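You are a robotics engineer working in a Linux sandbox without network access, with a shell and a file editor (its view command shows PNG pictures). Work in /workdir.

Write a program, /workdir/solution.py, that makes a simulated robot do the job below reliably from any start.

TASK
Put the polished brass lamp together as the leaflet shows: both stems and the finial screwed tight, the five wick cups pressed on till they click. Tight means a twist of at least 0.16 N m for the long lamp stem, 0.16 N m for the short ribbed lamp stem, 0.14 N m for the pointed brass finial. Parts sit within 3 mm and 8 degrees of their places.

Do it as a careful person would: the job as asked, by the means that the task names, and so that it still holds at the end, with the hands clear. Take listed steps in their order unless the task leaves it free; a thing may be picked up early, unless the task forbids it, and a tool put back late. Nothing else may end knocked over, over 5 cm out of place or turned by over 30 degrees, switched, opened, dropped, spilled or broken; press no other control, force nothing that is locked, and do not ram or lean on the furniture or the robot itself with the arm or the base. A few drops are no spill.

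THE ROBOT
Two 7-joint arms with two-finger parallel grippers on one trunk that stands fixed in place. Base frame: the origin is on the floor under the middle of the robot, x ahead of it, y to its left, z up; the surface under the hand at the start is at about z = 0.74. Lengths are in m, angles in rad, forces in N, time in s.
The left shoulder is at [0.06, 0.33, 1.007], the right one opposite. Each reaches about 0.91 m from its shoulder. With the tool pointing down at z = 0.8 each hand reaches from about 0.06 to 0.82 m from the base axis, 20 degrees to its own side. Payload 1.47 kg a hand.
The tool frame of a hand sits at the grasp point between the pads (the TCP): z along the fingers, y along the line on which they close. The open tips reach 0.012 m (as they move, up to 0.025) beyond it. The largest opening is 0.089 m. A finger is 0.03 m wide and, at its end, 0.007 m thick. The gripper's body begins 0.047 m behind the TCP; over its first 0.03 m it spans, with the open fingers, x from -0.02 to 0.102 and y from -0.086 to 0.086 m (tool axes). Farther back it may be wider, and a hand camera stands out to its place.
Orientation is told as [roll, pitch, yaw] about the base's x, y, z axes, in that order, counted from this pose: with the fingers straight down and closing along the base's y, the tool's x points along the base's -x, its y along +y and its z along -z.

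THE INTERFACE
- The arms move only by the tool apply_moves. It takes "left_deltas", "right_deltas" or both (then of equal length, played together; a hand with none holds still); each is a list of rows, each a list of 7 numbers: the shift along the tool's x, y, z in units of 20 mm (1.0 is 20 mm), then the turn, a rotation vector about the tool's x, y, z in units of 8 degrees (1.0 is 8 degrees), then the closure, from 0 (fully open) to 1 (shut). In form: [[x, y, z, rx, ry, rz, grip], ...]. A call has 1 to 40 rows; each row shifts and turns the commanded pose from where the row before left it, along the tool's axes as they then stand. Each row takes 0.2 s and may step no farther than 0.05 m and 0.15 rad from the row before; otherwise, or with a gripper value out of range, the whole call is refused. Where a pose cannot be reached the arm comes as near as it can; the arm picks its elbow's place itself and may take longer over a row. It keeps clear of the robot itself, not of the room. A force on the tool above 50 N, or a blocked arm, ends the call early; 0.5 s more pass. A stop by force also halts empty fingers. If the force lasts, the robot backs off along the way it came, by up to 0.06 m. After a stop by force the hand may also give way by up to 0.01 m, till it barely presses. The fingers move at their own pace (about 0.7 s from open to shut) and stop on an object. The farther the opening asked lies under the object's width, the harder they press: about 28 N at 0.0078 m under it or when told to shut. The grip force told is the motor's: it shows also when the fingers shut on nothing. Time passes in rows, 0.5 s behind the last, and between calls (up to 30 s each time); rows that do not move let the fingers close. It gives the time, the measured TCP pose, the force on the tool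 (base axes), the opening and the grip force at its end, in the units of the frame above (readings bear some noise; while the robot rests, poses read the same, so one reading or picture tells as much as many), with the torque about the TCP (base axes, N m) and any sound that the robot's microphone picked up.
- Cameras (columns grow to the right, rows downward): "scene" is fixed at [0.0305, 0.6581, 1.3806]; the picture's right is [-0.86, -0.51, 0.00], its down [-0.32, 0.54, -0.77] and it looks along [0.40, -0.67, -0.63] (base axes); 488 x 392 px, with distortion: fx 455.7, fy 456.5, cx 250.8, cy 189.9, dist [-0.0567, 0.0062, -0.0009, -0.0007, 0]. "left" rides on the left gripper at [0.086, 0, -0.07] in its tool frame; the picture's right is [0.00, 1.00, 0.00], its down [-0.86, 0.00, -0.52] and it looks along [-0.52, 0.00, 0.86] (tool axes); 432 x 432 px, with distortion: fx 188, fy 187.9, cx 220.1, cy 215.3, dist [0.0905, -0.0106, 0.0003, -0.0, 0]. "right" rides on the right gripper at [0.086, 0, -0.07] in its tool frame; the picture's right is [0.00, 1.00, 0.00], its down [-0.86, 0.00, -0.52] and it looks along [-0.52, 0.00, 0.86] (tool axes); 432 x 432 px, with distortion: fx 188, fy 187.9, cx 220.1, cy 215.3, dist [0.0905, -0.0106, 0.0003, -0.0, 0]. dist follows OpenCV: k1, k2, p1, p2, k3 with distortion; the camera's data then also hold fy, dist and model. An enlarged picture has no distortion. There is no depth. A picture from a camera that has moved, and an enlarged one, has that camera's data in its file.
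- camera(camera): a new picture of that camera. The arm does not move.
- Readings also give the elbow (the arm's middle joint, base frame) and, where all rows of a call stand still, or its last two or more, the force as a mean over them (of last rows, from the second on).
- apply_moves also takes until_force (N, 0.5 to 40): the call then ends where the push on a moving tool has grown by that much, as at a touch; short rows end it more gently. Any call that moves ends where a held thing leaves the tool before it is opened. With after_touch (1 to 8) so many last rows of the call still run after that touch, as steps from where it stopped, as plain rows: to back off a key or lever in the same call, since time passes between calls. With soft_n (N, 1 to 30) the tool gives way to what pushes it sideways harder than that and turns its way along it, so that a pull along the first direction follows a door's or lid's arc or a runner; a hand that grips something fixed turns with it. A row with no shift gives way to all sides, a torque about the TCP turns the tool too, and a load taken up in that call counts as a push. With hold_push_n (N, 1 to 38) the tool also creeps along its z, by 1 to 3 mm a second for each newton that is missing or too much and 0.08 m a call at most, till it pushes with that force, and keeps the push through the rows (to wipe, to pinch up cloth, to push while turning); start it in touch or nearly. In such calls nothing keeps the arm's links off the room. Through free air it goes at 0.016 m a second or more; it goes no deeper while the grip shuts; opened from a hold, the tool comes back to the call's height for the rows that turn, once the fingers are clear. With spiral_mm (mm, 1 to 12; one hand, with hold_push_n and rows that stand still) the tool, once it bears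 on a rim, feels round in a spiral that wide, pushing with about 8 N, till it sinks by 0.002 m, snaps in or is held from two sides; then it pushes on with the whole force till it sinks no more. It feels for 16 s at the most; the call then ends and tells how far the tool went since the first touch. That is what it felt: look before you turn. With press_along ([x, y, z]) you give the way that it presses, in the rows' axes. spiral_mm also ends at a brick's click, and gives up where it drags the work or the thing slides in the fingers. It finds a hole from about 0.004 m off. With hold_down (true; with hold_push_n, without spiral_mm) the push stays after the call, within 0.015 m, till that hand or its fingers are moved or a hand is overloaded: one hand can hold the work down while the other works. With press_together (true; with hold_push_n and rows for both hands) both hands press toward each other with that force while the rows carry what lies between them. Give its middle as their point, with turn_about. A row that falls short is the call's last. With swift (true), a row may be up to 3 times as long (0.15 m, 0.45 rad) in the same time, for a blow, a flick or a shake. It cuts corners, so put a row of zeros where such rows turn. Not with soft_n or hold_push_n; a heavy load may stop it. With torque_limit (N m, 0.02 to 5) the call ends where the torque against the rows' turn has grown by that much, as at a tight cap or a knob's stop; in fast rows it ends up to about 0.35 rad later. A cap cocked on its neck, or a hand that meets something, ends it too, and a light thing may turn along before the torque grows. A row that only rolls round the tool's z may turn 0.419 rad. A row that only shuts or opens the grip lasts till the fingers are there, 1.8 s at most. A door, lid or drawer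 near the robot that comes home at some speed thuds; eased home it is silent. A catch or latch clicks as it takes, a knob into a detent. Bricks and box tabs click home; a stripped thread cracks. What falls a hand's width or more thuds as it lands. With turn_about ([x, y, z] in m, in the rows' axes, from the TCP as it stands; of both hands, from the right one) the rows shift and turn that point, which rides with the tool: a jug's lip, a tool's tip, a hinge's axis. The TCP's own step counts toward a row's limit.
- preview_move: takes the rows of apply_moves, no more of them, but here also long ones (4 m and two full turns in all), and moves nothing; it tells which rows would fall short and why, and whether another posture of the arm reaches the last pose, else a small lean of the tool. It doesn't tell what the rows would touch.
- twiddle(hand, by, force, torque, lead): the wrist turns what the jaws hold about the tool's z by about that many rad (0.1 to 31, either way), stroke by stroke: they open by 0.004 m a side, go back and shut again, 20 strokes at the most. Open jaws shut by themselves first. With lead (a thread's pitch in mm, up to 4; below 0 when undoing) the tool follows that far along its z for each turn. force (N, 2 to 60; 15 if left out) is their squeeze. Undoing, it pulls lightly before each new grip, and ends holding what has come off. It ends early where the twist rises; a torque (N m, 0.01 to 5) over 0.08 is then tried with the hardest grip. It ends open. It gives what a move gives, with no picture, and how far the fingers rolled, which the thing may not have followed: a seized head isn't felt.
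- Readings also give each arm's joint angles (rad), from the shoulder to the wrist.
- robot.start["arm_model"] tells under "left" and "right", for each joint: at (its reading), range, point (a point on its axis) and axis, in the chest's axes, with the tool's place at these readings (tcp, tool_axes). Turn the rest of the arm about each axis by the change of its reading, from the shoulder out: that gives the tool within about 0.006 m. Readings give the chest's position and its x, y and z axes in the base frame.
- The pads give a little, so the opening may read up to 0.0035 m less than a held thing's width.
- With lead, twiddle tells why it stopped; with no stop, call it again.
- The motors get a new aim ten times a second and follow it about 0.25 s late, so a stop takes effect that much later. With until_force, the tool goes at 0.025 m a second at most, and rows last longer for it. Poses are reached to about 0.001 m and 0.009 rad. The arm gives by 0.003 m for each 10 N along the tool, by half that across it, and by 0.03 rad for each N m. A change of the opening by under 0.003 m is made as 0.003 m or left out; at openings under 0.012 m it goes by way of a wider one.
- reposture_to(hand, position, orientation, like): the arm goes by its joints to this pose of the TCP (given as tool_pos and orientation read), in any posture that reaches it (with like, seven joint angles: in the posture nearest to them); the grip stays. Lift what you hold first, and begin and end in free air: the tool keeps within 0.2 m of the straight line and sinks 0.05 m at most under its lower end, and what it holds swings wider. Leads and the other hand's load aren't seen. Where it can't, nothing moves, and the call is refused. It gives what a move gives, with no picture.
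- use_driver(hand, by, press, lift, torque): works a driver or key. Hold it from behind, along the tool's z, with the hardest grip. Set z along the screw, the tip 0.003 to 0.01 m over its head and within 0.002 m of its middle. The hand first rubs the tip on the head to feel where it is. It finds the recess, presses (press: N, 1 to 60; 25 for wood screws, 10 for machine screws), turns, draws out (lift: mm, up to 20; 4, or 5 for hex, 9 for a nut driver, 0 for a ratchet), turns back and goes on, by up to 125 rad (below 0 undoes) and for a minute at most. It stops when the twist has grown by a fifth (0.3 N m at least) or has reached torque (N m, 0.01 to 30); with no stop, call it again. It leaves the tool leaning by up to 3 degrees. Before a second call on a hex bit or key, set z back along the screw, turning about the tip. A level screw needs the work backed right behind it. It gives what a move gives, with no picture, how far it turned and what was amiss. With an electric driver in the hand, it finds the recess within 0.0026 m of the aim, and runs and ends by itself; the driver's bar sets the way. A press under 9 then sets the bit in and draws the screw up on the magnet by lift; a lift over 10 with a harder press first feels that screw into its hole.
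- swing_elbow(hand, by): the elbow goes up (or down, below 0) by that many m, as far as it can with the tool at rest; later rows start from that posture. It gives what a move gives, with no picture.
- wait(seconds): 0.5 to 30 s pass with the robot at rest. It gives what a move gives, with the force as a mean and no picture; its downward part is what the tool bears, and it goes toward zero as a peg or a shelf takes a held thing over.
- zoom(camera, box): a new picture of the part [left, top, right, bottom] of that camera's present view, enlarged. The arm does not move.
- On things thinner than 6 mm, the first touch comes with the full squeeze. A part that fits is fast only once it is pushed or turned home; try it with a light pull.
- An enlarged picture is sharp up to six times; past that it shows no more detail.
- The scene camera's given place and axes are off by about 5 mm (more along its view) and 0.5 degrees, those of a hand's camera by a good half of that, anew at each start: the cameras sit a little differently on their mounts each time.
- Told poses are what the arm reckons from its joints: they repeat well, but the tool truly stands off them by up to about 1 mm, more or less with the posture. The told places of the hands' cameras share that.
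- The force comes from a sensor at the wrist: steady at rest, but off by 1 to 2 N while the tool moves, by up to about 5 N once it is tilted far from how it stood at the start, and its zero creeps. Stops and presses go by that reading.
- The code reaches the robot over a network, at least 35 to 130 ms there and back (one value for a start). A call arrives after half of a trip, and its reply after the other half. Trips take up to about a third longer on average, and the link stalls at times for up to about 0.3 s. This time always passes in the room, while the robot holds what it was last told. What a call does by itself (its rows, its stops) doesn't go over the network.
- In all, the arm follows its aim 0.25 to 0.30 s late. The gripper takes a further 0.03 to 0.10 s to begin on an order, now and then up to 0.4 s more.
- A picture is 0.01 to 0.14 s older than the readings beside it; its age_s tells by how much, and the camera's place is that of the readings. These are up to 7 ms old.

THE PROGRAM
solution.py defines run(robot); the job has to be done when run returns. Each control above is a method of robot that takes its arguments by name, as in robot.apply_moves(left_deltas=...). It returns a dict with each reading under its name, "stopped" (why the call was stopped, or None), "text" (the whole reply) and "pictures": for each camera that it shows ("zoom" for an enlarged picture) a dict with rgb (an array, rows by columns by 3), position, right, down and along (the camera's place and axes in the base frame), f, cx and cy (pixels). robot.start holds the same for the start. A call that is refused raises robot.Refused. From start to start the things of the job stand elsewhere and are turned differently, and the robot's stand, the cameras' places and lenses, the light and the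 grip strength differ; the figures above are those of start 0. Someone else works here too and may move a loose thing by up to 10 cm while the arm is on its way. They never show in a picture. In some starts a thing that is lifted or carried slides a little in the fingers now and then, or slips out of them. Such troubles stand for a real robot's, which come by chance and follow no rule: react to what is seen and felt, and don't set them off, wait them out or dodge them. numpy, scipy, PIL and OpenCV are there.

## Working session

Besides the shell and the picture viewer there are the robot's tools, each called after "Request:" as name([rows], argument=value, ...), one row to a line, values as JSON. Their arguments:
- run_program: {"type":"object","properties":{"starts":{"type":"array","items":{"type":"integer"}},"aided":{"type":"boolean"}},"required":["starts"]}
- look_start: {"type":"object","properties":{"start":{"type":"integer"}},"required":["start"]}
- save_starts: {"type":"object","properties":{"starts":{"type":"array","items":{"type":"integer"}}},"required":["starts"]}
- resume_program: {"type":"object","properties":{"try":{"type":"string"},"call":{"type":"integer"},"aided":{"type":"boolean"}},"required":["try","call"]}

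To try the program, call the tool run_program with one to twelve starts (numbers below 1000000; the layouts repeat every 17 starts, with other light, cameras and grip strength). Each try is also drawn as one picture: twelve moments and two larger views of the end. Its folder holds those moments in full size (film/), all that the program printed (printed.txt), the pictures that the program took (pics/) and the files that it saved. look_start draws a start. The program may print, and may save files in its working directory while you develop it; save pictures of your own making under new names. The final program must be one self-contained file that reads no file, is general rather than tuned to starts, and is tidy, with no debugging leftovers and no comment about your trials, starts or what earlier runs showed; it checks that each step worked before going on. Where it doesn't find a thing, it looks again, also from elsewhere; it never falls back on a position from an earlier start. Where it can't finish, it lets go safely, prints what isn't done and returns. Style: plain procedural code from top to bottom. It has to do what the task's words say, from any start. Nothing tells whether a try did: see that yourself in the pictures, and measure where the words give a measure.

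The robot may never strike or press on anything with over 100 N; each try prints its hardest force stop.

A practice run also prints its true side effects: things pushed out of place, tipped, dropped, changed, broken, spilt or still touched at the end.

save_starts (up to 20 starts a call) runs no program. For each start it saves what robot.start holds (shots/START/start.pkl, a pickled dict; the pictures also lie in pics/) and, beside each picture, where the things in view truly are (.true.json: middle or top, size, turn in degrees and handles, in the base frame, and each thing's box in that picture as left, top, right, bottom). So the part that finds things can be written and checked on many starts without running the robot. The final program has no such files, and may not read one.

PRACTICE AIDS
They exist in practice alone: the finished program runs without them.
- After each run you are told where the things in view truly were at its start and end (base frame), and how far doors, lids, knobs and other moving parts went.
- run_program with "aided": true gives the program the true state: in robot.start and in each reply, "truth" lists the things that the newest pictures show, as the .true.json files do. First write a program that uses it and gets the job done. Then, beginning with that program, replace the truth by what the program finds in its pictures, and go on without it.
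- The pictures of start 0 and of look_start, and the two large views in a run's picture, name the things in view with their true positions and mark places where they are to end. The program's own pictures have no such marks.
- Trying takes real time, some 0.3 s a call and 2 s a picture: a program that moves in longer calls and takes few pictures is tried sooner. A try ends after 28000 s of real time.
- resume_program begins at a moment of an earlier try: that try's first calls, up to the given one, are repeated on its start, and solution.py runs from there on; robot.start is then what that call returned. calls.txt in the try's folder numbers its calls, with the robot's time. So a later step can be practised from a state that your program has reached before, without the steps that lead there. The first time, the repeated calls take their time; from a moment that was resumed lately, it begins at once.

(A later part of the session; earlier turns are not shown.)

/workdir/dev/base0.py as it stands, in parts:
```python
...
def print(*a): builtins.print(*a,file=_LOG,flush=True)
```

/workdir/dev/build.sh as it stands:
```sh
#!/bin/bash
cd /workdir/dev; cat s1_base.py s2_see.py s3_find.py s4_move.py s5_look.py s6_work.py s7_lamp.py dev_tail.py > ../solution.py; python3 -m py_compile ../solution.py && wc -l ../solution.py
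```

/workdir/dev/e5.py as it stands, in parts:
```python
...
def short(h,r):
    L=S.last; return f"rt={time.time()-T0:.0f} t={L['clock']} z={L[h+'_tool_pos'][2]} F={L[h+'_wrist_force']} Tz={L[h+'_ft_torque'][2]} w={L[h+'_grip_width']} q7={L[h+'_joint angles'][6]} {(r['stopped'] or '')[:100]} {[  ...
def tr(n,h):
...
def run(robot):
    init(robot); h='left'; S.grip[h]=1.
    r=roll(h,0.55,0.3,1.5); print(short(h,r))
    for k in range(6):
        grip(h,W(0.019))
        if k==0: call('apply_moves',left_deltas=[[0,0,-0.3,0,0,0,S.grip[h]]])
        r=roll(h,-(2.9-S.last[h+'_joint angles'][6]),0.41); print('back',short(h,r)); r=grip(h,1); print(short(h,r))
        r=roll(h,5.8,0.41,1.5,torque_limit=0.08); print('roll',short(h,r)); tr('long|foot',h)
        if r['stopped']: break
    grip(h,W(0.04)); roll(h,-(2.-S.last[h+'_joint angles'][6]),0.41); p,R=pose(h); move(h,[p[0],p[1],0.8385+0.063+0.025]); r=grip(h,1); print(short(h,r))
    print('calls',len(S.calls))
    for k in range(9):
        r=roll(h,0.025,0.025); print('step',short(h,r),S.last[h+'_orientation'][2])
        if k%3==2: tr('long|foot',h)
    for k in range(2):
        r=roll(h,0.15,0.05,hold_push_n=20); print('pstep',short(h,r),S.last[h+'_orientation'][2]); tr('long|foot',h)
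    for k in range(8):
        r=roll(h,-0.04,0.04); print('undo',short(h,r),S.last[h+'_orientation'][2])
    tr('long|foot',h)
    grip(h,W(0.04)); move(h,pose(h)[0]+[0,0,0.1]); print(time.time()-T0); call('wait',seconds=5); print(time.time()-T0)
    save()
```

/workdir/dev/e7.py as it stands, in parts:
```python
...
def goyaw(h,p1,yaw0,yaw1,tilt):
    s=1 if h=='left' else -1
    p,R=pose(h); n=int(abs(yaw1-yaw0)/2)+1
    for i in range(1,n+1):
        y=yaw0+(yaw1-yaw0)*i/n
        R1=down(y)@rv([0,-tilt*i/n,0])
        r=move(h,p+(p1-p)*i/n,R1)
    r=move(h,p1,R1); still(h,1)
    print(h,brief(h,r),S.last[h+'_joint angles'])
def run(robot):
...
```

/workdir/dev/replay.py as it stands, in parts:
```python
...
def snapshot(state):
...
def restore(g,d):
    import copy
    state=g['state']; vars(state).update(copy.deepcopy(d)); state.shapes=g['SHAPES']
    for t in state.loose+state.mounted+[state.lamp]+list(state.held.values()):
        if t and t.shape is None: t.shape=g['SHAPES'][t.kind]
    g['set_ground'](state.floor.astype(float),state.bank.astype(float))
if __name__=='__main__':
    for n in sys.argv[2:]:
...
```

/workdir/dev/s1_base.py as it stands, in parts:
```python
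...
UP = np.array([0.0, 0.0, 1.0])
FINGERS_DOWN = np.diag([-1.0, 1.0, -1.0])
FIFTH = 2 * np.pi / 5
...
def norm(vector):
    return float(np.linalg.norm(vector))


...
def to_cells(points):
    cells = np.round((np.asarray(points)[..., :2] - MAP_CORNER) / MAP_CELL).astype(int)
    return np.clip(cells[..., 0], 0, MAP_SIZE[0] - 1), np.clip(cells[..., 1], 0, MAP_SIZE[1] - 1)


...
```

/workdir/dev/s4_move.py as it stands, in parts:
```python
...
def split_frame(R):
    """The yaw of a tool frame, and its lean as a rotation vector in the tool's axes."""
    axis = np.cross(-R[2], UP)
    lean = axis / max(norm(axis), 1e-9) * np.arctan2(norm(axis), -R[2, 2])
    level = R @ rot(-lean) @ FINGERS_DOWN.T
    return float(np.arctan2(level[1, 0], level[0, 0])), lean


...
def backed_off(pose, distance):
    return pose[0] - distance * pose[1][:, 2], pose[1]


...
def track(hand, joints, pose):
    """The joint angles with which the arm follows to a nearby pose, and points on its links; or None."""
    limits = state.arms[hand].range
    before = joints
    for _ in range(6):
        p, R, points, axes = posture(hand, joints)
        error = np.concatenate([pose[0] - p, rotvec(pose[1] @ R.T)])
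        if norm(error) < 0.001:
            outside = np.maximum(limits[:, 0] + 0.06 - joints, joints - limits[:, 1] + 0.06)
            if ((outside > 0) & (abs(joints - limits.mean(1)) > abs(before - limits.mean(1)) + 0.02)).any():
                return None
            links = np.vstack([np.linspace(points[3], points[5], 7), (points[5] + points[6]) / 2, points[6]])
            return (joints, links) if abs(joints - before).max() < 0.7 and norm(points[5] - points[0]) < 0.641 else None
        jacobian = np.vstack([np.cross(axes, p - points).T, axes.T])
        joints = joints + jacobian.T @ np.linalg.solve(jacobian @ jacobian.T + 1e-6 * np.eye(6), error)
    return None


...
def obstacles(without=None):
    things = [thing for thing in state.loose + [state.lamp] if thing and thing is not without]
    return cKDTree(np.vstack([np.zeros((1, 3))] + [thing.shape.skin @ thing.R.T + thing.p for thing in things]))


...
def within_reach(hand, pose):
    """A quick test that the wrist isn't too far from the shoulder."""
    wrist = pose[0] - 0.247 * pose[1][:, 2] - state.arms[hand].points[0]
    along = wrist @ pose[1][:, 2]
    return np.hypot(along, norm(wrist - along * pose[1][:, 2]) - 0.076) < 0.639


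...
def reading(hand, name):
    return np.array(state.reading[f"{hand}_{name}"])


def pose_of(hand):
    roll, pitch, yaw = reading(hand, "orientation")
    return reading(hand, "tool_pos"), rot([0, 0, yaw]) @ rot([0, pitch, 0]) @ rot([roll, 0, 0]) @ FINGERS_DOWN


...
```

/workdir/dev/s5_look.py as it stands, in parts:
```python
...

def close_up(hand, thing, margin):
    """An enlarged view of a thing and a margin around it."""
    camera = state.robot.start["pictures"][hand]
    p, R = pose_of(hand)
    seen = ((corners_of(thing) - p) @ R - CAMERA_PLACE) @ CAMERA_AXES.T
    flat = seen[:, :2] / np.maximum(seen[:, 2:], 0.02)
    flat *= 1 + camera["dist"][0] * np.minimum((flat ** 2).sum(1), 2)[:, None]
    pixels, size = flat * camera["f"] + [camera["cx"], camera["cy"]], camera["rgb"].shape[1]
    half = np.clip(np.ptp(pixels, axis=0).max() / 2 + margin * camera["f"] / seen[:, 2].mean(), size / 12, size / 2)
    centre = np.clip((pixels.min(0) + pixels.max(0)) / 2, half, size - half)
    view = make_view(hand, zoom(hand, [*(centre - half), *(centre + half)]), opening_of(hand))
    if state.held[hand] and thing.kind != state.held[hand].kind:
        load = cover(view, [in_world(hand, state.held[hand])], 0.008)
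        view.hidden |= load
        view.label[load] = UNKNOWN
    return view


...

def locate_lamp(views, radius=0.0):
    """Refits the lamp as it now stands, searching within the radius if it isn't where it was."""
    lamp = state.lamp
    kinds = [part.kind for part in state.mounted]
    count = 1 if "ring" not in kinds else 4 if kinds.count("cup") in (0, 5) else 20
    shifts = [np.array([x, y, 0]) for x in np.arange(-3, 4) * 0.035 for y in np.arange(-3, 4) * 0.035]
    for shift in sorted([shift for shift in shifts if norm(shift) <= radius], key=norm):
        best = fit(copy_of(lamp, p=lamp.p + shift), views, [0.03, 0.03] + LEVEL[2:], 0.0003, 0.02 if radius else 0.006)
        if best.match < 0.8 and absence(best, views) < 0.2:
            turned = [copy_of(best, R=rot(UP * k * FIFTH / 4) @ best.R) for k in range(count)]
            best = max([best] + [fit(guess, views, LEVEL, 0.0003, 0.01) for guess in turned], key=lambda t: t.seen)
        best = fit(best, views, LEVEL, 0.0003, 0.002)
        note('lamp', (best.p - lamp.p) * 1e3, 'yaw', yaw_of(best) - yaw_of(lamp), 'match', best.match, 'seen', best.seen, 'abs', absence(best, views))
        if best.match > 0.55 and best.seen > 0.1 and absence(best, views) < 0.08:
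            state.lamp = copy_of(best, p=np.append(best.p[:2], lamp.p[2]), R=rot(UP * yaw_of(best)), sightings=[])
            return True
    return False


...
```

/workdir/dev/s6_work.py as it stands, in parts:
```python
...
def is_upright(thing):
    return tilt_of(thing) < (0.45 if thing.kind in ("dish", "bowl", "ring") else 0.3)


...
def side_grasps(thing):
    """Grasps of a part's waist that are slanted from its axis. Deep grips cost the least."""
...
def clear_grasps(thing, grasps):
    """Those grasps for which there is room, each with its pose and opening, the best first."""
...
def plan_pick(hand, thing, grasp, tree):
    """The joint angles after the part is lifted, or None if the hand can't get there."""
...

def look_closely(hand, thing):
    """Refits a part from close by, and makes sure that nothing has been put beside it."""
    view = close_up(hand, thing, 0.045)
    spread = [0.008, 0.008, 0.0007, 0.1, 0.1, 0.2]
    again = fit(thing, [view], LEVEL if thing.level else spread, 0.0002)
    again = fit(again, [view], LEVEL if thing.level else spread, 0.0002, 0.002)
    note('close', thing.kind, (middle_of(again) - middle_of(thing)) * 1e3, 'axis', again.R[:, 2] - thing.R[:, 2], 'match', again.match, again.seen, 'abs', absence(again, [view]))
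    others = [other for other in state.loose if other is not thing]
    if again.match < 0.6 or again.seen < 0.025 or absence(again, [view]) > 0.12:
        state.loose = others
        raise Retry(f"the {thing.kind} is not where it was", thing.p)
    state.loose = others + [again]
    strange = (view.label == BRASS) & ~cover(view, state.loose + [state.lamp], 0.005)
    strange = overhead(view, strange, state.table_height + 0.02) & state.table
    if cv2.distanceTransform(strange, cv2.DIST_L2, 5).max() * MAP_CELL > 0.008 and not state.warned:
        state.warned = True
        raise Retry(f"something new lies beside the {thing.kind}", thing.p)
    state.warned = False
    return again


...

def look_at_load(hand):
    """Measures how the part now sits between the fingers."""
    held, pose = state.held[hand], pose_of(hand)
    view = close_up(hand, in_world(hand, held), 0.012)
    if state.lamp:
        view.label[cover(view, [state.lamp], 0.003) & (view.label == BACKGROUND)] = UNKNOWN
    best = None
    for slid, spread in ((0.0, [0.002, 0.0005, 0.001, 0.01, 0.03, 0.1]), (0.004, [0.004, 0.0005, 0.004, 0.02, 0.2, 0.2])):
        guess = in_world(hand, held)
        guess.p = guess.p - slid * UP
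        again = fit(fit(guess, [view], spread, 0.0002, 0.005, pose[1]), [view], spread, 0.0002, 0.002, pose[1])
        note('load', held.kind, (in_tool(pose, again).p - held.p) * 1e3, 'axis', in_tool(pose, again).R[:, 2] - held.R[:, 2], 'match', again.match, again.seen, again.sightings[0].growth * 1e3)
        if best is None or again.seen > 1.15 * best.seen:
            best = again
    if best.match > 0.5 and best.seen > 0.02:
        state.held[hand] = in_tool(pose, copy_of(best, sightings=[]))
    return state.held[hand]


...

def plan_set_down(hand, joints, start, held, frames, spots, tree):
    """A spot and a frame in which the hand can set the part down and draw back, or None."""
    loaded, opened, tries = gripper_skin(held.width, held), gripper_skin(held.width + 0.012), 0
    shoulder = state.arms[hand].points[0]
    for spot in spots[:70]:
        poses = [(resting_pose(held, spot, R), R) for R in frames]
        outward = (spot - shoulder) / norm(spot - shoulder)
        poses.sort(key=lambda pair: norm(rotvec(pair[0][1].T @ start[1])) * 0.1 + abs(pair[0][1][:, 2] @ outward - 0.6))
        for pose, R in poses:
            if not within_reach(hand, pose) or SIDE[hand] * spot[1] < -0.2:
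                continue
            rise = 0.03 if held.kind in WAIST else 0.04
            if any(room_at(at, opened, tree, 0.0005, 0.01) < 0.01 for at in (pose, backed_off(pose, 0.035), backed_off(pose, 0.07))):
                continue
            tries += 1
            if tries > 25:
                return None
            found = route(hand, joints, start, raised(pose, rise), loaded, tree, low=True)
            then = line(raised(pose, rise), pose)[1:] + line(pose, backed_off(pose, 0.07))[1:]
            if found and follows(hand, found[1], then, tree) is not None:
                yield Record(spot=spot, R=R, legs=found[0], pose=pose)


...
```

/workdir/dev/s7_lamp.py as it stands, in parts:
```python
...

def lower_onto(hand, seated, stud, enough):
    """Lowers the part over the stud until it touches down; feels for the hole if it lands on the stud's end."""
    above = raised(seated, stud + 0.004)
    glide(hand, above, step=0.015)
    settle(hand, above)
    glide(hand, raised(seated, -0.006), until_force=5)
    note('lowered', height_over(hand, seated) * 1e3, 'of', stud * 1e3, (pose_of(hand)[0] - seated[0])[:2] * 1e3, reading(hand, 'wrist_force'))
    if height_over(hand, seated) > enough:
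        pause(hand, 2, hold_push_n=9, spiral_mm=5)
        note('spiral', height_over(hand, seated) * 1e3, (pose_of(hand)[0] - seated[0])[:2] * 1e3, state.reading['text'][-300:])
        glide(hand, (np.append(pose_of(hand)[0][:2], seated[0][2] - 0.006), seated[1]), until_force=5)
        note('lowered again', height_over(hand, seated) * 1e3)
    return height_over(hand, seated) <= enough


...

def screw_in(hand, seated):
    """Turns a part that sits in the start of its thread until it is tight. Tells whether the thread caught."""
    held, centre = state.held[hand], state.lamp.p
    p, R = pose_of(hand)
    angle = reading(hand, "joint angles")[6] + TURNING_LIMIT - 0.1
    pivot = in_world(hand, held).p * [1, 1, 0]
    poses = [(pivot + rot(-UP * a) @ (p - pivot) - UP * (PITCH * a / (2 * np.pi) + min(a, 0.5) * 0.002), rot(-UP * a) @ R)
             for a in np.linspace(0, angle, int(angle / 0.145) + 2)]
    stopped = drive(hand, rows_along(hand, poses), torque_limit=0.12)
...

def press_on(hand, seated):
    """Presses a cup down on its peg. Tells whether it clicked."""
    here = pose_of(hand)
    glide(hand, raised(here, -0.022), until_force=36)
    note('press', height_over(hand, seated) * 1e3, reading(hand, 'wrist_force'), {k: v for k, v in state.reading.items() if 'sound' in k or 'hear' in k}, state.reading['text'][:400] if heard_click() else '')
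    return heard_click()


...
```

View /tmp/m.png

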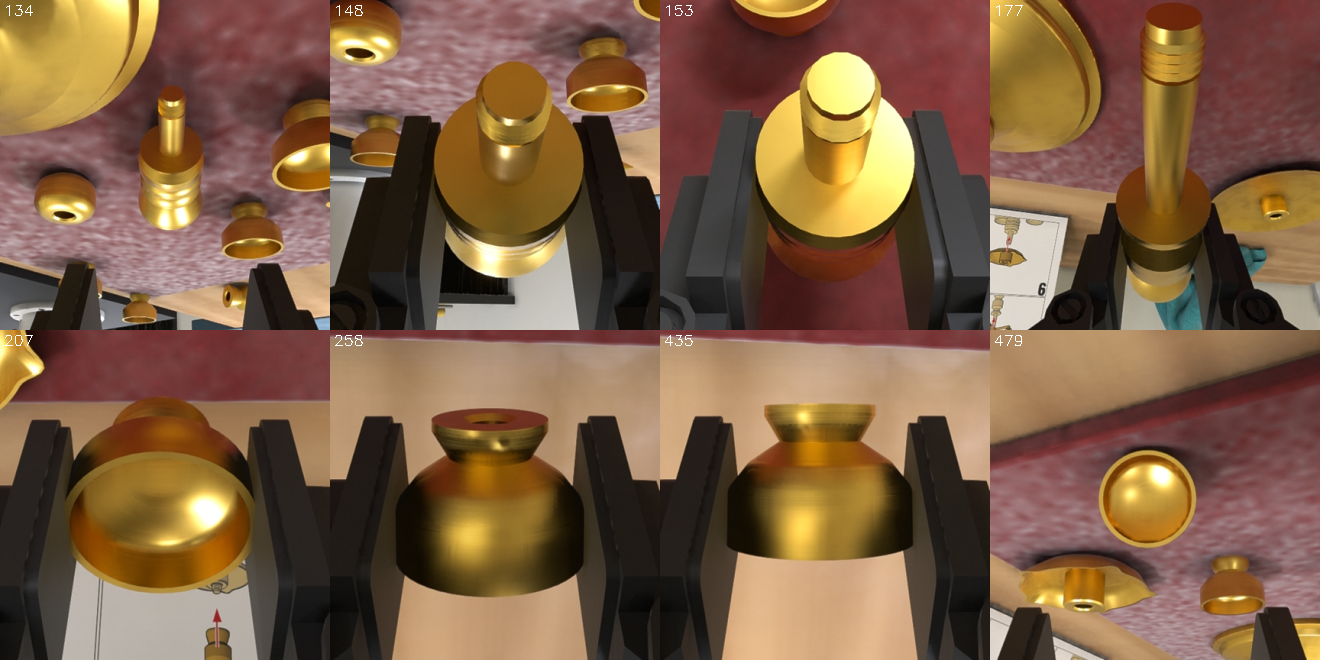

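```bash
cd /workdir/dev && cat > mock.py <<'EOF'
"""Runs the planner on a kinematic stand-in for the robot, from a snapshot."""
import sys,time,gzip,pickle,glob
import numpy as np
from replay import restore
FILES=['s1_base.py','s2_see.py','s3_find.py','s4_move.py','s5_look.py','s6_work.py','s7_lamp.py']
np.set_printoptions(precision=2,suppress=True,linewidth=200)
def load():
    g={'note':lambda *a:None,'mm':lambda a:0,'err':lambda t:'','snap':lambda t:0}
    for f in FILES: exec(compile(open('/workdir/dev/'+f).read(),f,'exec'),g)
    return g
def read(path):
    return pickle.load((gzip.open if path.endswith('gz') else open)(path,'rb'))
class Mock:
    class Refused(Exception): pass
    def __init__(s,g,log):
        s.g=g; s.st=g['state']; s.log=log; s.width=0.03; s.t=0
        s.q={h:np.array(s.st.reading[h+'_joint angles']) for h in g['HANDS']}
        s.cmd={h:g['posture'](h,s.q[h])[:2] for h in g['HANDS']}; s.w={h:s.st.reading[h+'_grip_width'] for h in g['HANDS']}
        s.st.reading.update(s.reply())
    def reply(s,stopped=None):
        r={'stopped':stopped,'text':'','clock':s.t}
        for h in s.q:
            p,R=s.g['posture'](h,s.q[h])[:2]; M=R@s.g['FINGERS_DOWN'].T
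            r[h+'_tool_pos']=p; r[h+'_orientation']=[np.arctan2(M[2,1],M[2,2]),-np.arcsin(M[2,0]),np.arctan2(M[1,0],M[0,0])]
            r[h+'_joint angles']=s.q[h]; r[h+'_grip_width']=s.w[h]; r[h+'_wrist_force']=[0,0,0]; r[h+'_ft_torque']=[0,0,0]
        return r
    def apply_moves(s,**k):
        g=s.g
        for h in s.q:
            for row in k.get(h+'_deltas',[]):
                p,R=s.cmd[h]; row=np.array(row); s.t+=0.2
                assert np.linalg.norm(row[:3])*0.02<=0.0501 and np.linalg.norm(row[3:6])*np.radians(8)<=(0.15 if abs(row[[3,4]]).max()>1e-9 else 0.419),row
                for f in (0.5,1):
                    pose=(p+R@row[:3]*0.02*f,R@g['rot'](row[3:6]*np.radians(8)*f))
                    q=s.q[h]
                    for _ in range(8):
                        P,Q,pts,ax=g['posture'](h,q); e=np.concatenate([pose[0]-P,g['rotvec'](pose[1]@Q.T)])
                        if np.linalg.norm(e)<1e-5: break
                        J=np.vstack([np.cross(ax,P-pts).T,ax.T]); q=q+J.T@np.linalg.solve(J@J.T+1e-6*np.eye(6),e)
                    lim=s.st.arms[h].range
                    if np.linalg.norm(e)>1e-3 or (q<lim[:,0]).any() or (q>lim[:,1]).any(): s.log(f'!SHORT {h} {q}')
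                    s.q[h]=q
                s.cmd[h]=pose; s.w[h]=s.width if row[6]>0.99 else 0.089*(1-row[6])
        s.t+=0.7
        return s.reply()
    def preview_move(s,**k): return {}
    def swing_elbow(s,hand,by):
        g=s.g; q=s.q[hand]; pose=s.cmd[hand]; z0=g['posture'](hand,q)[2][3,2]
        for _ in range(200):
            P,Q,pts,ax=g['posture'](hand,q); J=np.vstack([np.cross(ax,P-pts).T,ax.T]); n=np.linalg.svd(J)[2][-1]
            dz=sum(np.cross(ax[i],pts[3]-pts[i])[2]*n[i] for i in range(3))*np.sign(by)
            if abs(dz)<0.004 or abs(pts[3,2]-z0)>=abs(by): break
            e=np.concatenate([pose[0]-P,g['rotvec'](pose[1]@Q.T)]); q2=q+0.02*np.sign(dz)*n+np.linalg.pinv(J)@e
            lim=s.st.arms[hand].range
            if (q2<lim[:,0]+0.05).any() or (q2>lim[:,1]-0.05).any(): break
            q=q2
        s.q[hand]=q; s.t+=1.5
        return s.reply()
def setup(path,log=print):
    g=load(); restore(g,read(path)); st=g['state']; st.robot=m=Mock(g,log)
    st.loose=[t for t in st.loose]
    g['look_closely']=lambda hand,thing:thing
    g['look_at_load']=lambda hand,*a:st.held[hand]
    g['close_up']=lambda *a:None; g['locate_lamp']=lambda *a,**k:True; g['search']=lambda place:None
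    pick=g['pick']
    def pick2(hand,thing,grasp):
        m.width=grasp.width
        log('%s%s:%s%s'%(hand[0],'',thing.kind,'' if grasp.slant==0 else '(t%.1f s%.2f f%d d%.0f)'%(g['tilt_of'](thing),grasp.slant,grasp.flip,grasp.depth*1e3)))
        return pick(hand,thing,grasp)
    g['pick']=pick2
    sd=g['set_down']
    def sd2(*a,**k):
        r=sd(*a,**k); t=st.loose[-1]; log('>%s%s'%(t.p[:2],'' if t.level else 'LYING') if r else '>FAIL'); return r
    g['set_down']=sd2
    def lower(hand,seated,stud,enough):
        g['glide'](hand,g['raised'](seated,0.0)); return True
    g['lower_onto']=lower; g['press_on']=lambda *a:True
    def screw(hand,seated):
        g['roll'](hand,g['reading'](hand,'joint angles')[6]+1.0,0.41); return True
    g['screw_in']=screw
    g['print']=lambda *a:log('!'+' '.join(map(str,a)))
    return g
def job(path):
    out=[]; g=setup(path,out.append); t=time.process_time()
    try:
        g['assemble']()
    except g['Stuck'] as e: out.append('!STUCK '+str(e))
    except Exception:
        import traceback; out.append(traceback.format_exc())
    return '%s cpu %.0f robot %.0f: '%(path.split('/')[-2],time.process_time()-t,g['state'].robot.t)+' '.join(out)
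if __name__=='__main__':
    from multiprocessing import Pool
    with Pool(2) as p:
        for r in p.imap(job,sys.argv[1:]): print(r,flush=True)
EOF
cat > d1.py <<'EOF'
from mock import *
g=setup('/tmp/snap_128.pkl'); st=g['state']; globals().update({k:v for k,v in g.items() if k!='print'})
print(st.arms['right'].range.T)
thing=[t for t in st.loose if t.kind=='cup' and not is_upright(t)][0]
print(thing.p,thing.R[:,2])
gs=clear_grasps(thing,side_grasps(thing))
tree=obstacles()
for x in gs[:30]:
    print('%.2f'%x.slant,x.flip,x.depth,x.aside,'%.2f'%x.cost,[plan_pick(h,thing,x,tree) for h in ['right']])
import cv2
im=np.dstack([st.table*120,(st.floor>0.745)*120,np.clip(st.bank*900,0,255)]).astype(np.uint8)
for t in st.loose+[st.lamp]:
    i,j=to_cells(t.shape.skin@t.R.T+t.p); im[i,j]=255
cv2.imwrite('/tmp/m.png',im[::-1,::-1])
EOF
python3 d1.py
```

```text
[[-3.05 -2.02 -3.05 -0.05 -3.05 -1.66 -3.05]
 [ 3.05  2.06  3.05  3.16  3.05  3.11  3.05]]
[ 0.48 -0.32  0.75] [ 0.01 -0.91  0.42]
0.88 1 0.012 0.0 0.00 [None]
1.01 1 0.012 0.0 0.00 [None]
1.14 1 0.012 0.0 0.00 [None]
1.14 -1 0.012 0.0 0.00 [array([-0.04, -0.01,  0.02,  2.4 ,  0.  ,  0.76, -1.61])]
1.14 1 0.012 0.003 0.18 [None]
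1.14 -1 0.012 0.003 0.18 [array([-0.04, -0.01,  0.01,  2.4 ,  0.  ,  0.76, -1.62])]
1.44 -1 0.012 0.003 0.18 [array([-0.07,  0.03,  0.23,  2.36, -0.41,  0.84, -1.12])]
1.01 1 0.012 -0.004 0.24 [None]
1.14 1 0.012 -0.004 0.24 [None]
1.44 1 0.012 -0.004 0.24 [None]
0.54 1 0.012 0.006 0.36 [None]
0.62 1 0.012 0.006 0.36 [None]
0.70 1 0.012 0.006 0.36 [None]
1.14 -1 0.012 0.006 0.36 [array([-0.05, -0.01,  0.01,  2.4 ,  0.  ,  0.76, -1.62])]
1.44 -1 0.012 0.006 0.36 [array([-0.07,  0.03,  0.23,  2.36, -0.41,  0.84, -1.13])]
0.70 1 0.01 0.0 0.50 [None]
0.79 1 0.01 0.0 0.50 [None]
0.88 1 0.01 0.0 0.50 [None]
1.01 1 0.01 0.0 0.50 [None]
1.44 1 0.01 0.0 0.50 [None]
1.44 -1 0.01 0.0 0.50 [array([-0.06,  0.03,  0.24,  2.36, -0.41,  0.85, -1.12])]
0.84 -1 0.01 0.0 0.50 [array([-0.03,  0.05, -0.2 ,  2.33,  0.4 ,  0.87, -2.08])]
0.54 1 0.01 0.003 0.68 [None]
0.62 1 0.01 0.003 0.68 [None]
0.70 1 0.01 0.003 0.68 [None]
0.79 1 0.01 0.003 0.68 [None]
1.44 1 0.01 0.003 0.68 [None]
0.84 -1 0.01 0.003 0.68 [array([-0.03,  0.06, -0.2 ,  2.33,  0.4 ,  0.87, -2.09])]
0.88 1 0.01 -0.004 0.74 [None]
1.74 1 0.01 -0.004 0.74 [None]
```

View /tmp/m.png

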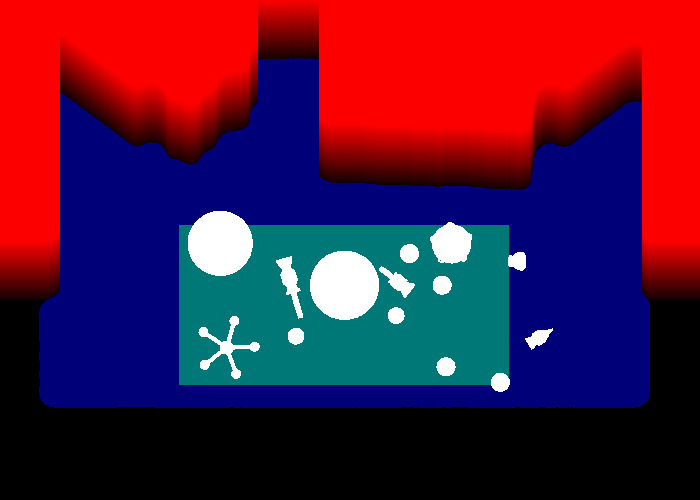

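```bash
cd /workdir/dev && cat > d1.py <<'EOF'
from mock import *
g=setup('/tmp/snap_128.pkl'); st=g['state']; globals().update({k:v for k,v in g.items() if k!='print'})
thing=[t for t in st.loose if t.kind=='cup' and not is_upright(t)][0]
gs=clear_grasps(thing,side_grasps(thing)); tree=obstacles()
x=gs[2]; h='right'; start=pose_of(h); goal=backed_off(x.pose,0.09); q=reading(h,'joint angles')
print(start[0],split_frame(start[1]),q,goal[0],split_frame(goal[1]),within_reach(h,x.pose))
F=g['follows']
def f(hand,joints,poses,*a):
    r=F(hand,joints,poses,*a); print(len(poses),poses[-1][0],round(split_frame(poses[-1][1])[0],2),r); return r
g['follows']=f
print(plan_pick(h,thing,x,tree))
EOF
python3 d1.py | head -30
```

```text
[ 0.33 -0.5   1.07] (-1.9961611215405237, array([-0., -0.,  0.])) [-0.28 -0.56 -0.21  2.24 -0.11  1.45 -1.59] [ 0.48 -0.34  0.86] (1.5837225079404667, array([ 0.,  0., -0.])) True
1 [ 0.33 -0.5   1.07] -2.0 [-0.28 -0.56 -0.21  2.24 -0.11  1.45 -1.59]
18 [ 0.48 -0.34  1.07] 1.58 None
2 [ 0.33 -0.5   1.11] -2.0 [-0.27 -0.54 -0.2   2.11 -0.1   1.56 -1.59]
18 [ 0.48 -0.34  1.11] 1.58 None
1 [ 0.33 -0.5   1.07] -2.0 [-0.28 -0.56 -0.21  2.24 -0.11  1.45 -1.59]
18 [ 0.43 -0.18  1.07] 1.58 None
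1 [ 0.33 -0.5   1.07] -2.0 [-0.28 -0.56 -0.21  2.24 -0.11  1.45 -1.59]
18 [ 0.29 -0.12  1.07] 1.58 None
1 [ 0.33 -0.5   1.07] -2.0 [-0.28 -0.56 -0.21  2.24 -0.11  1.45 -1.59]
18 [ 0.56 -0.12  1.07] 1.58 None
1 [ 0.33 -0.5   1.07] -2.0 [-0.28 -0.56 -0.21  2.24 -0.11  1.45 -1.59]
21 [0.24 0.01 1.07] 1.58 None
None
```

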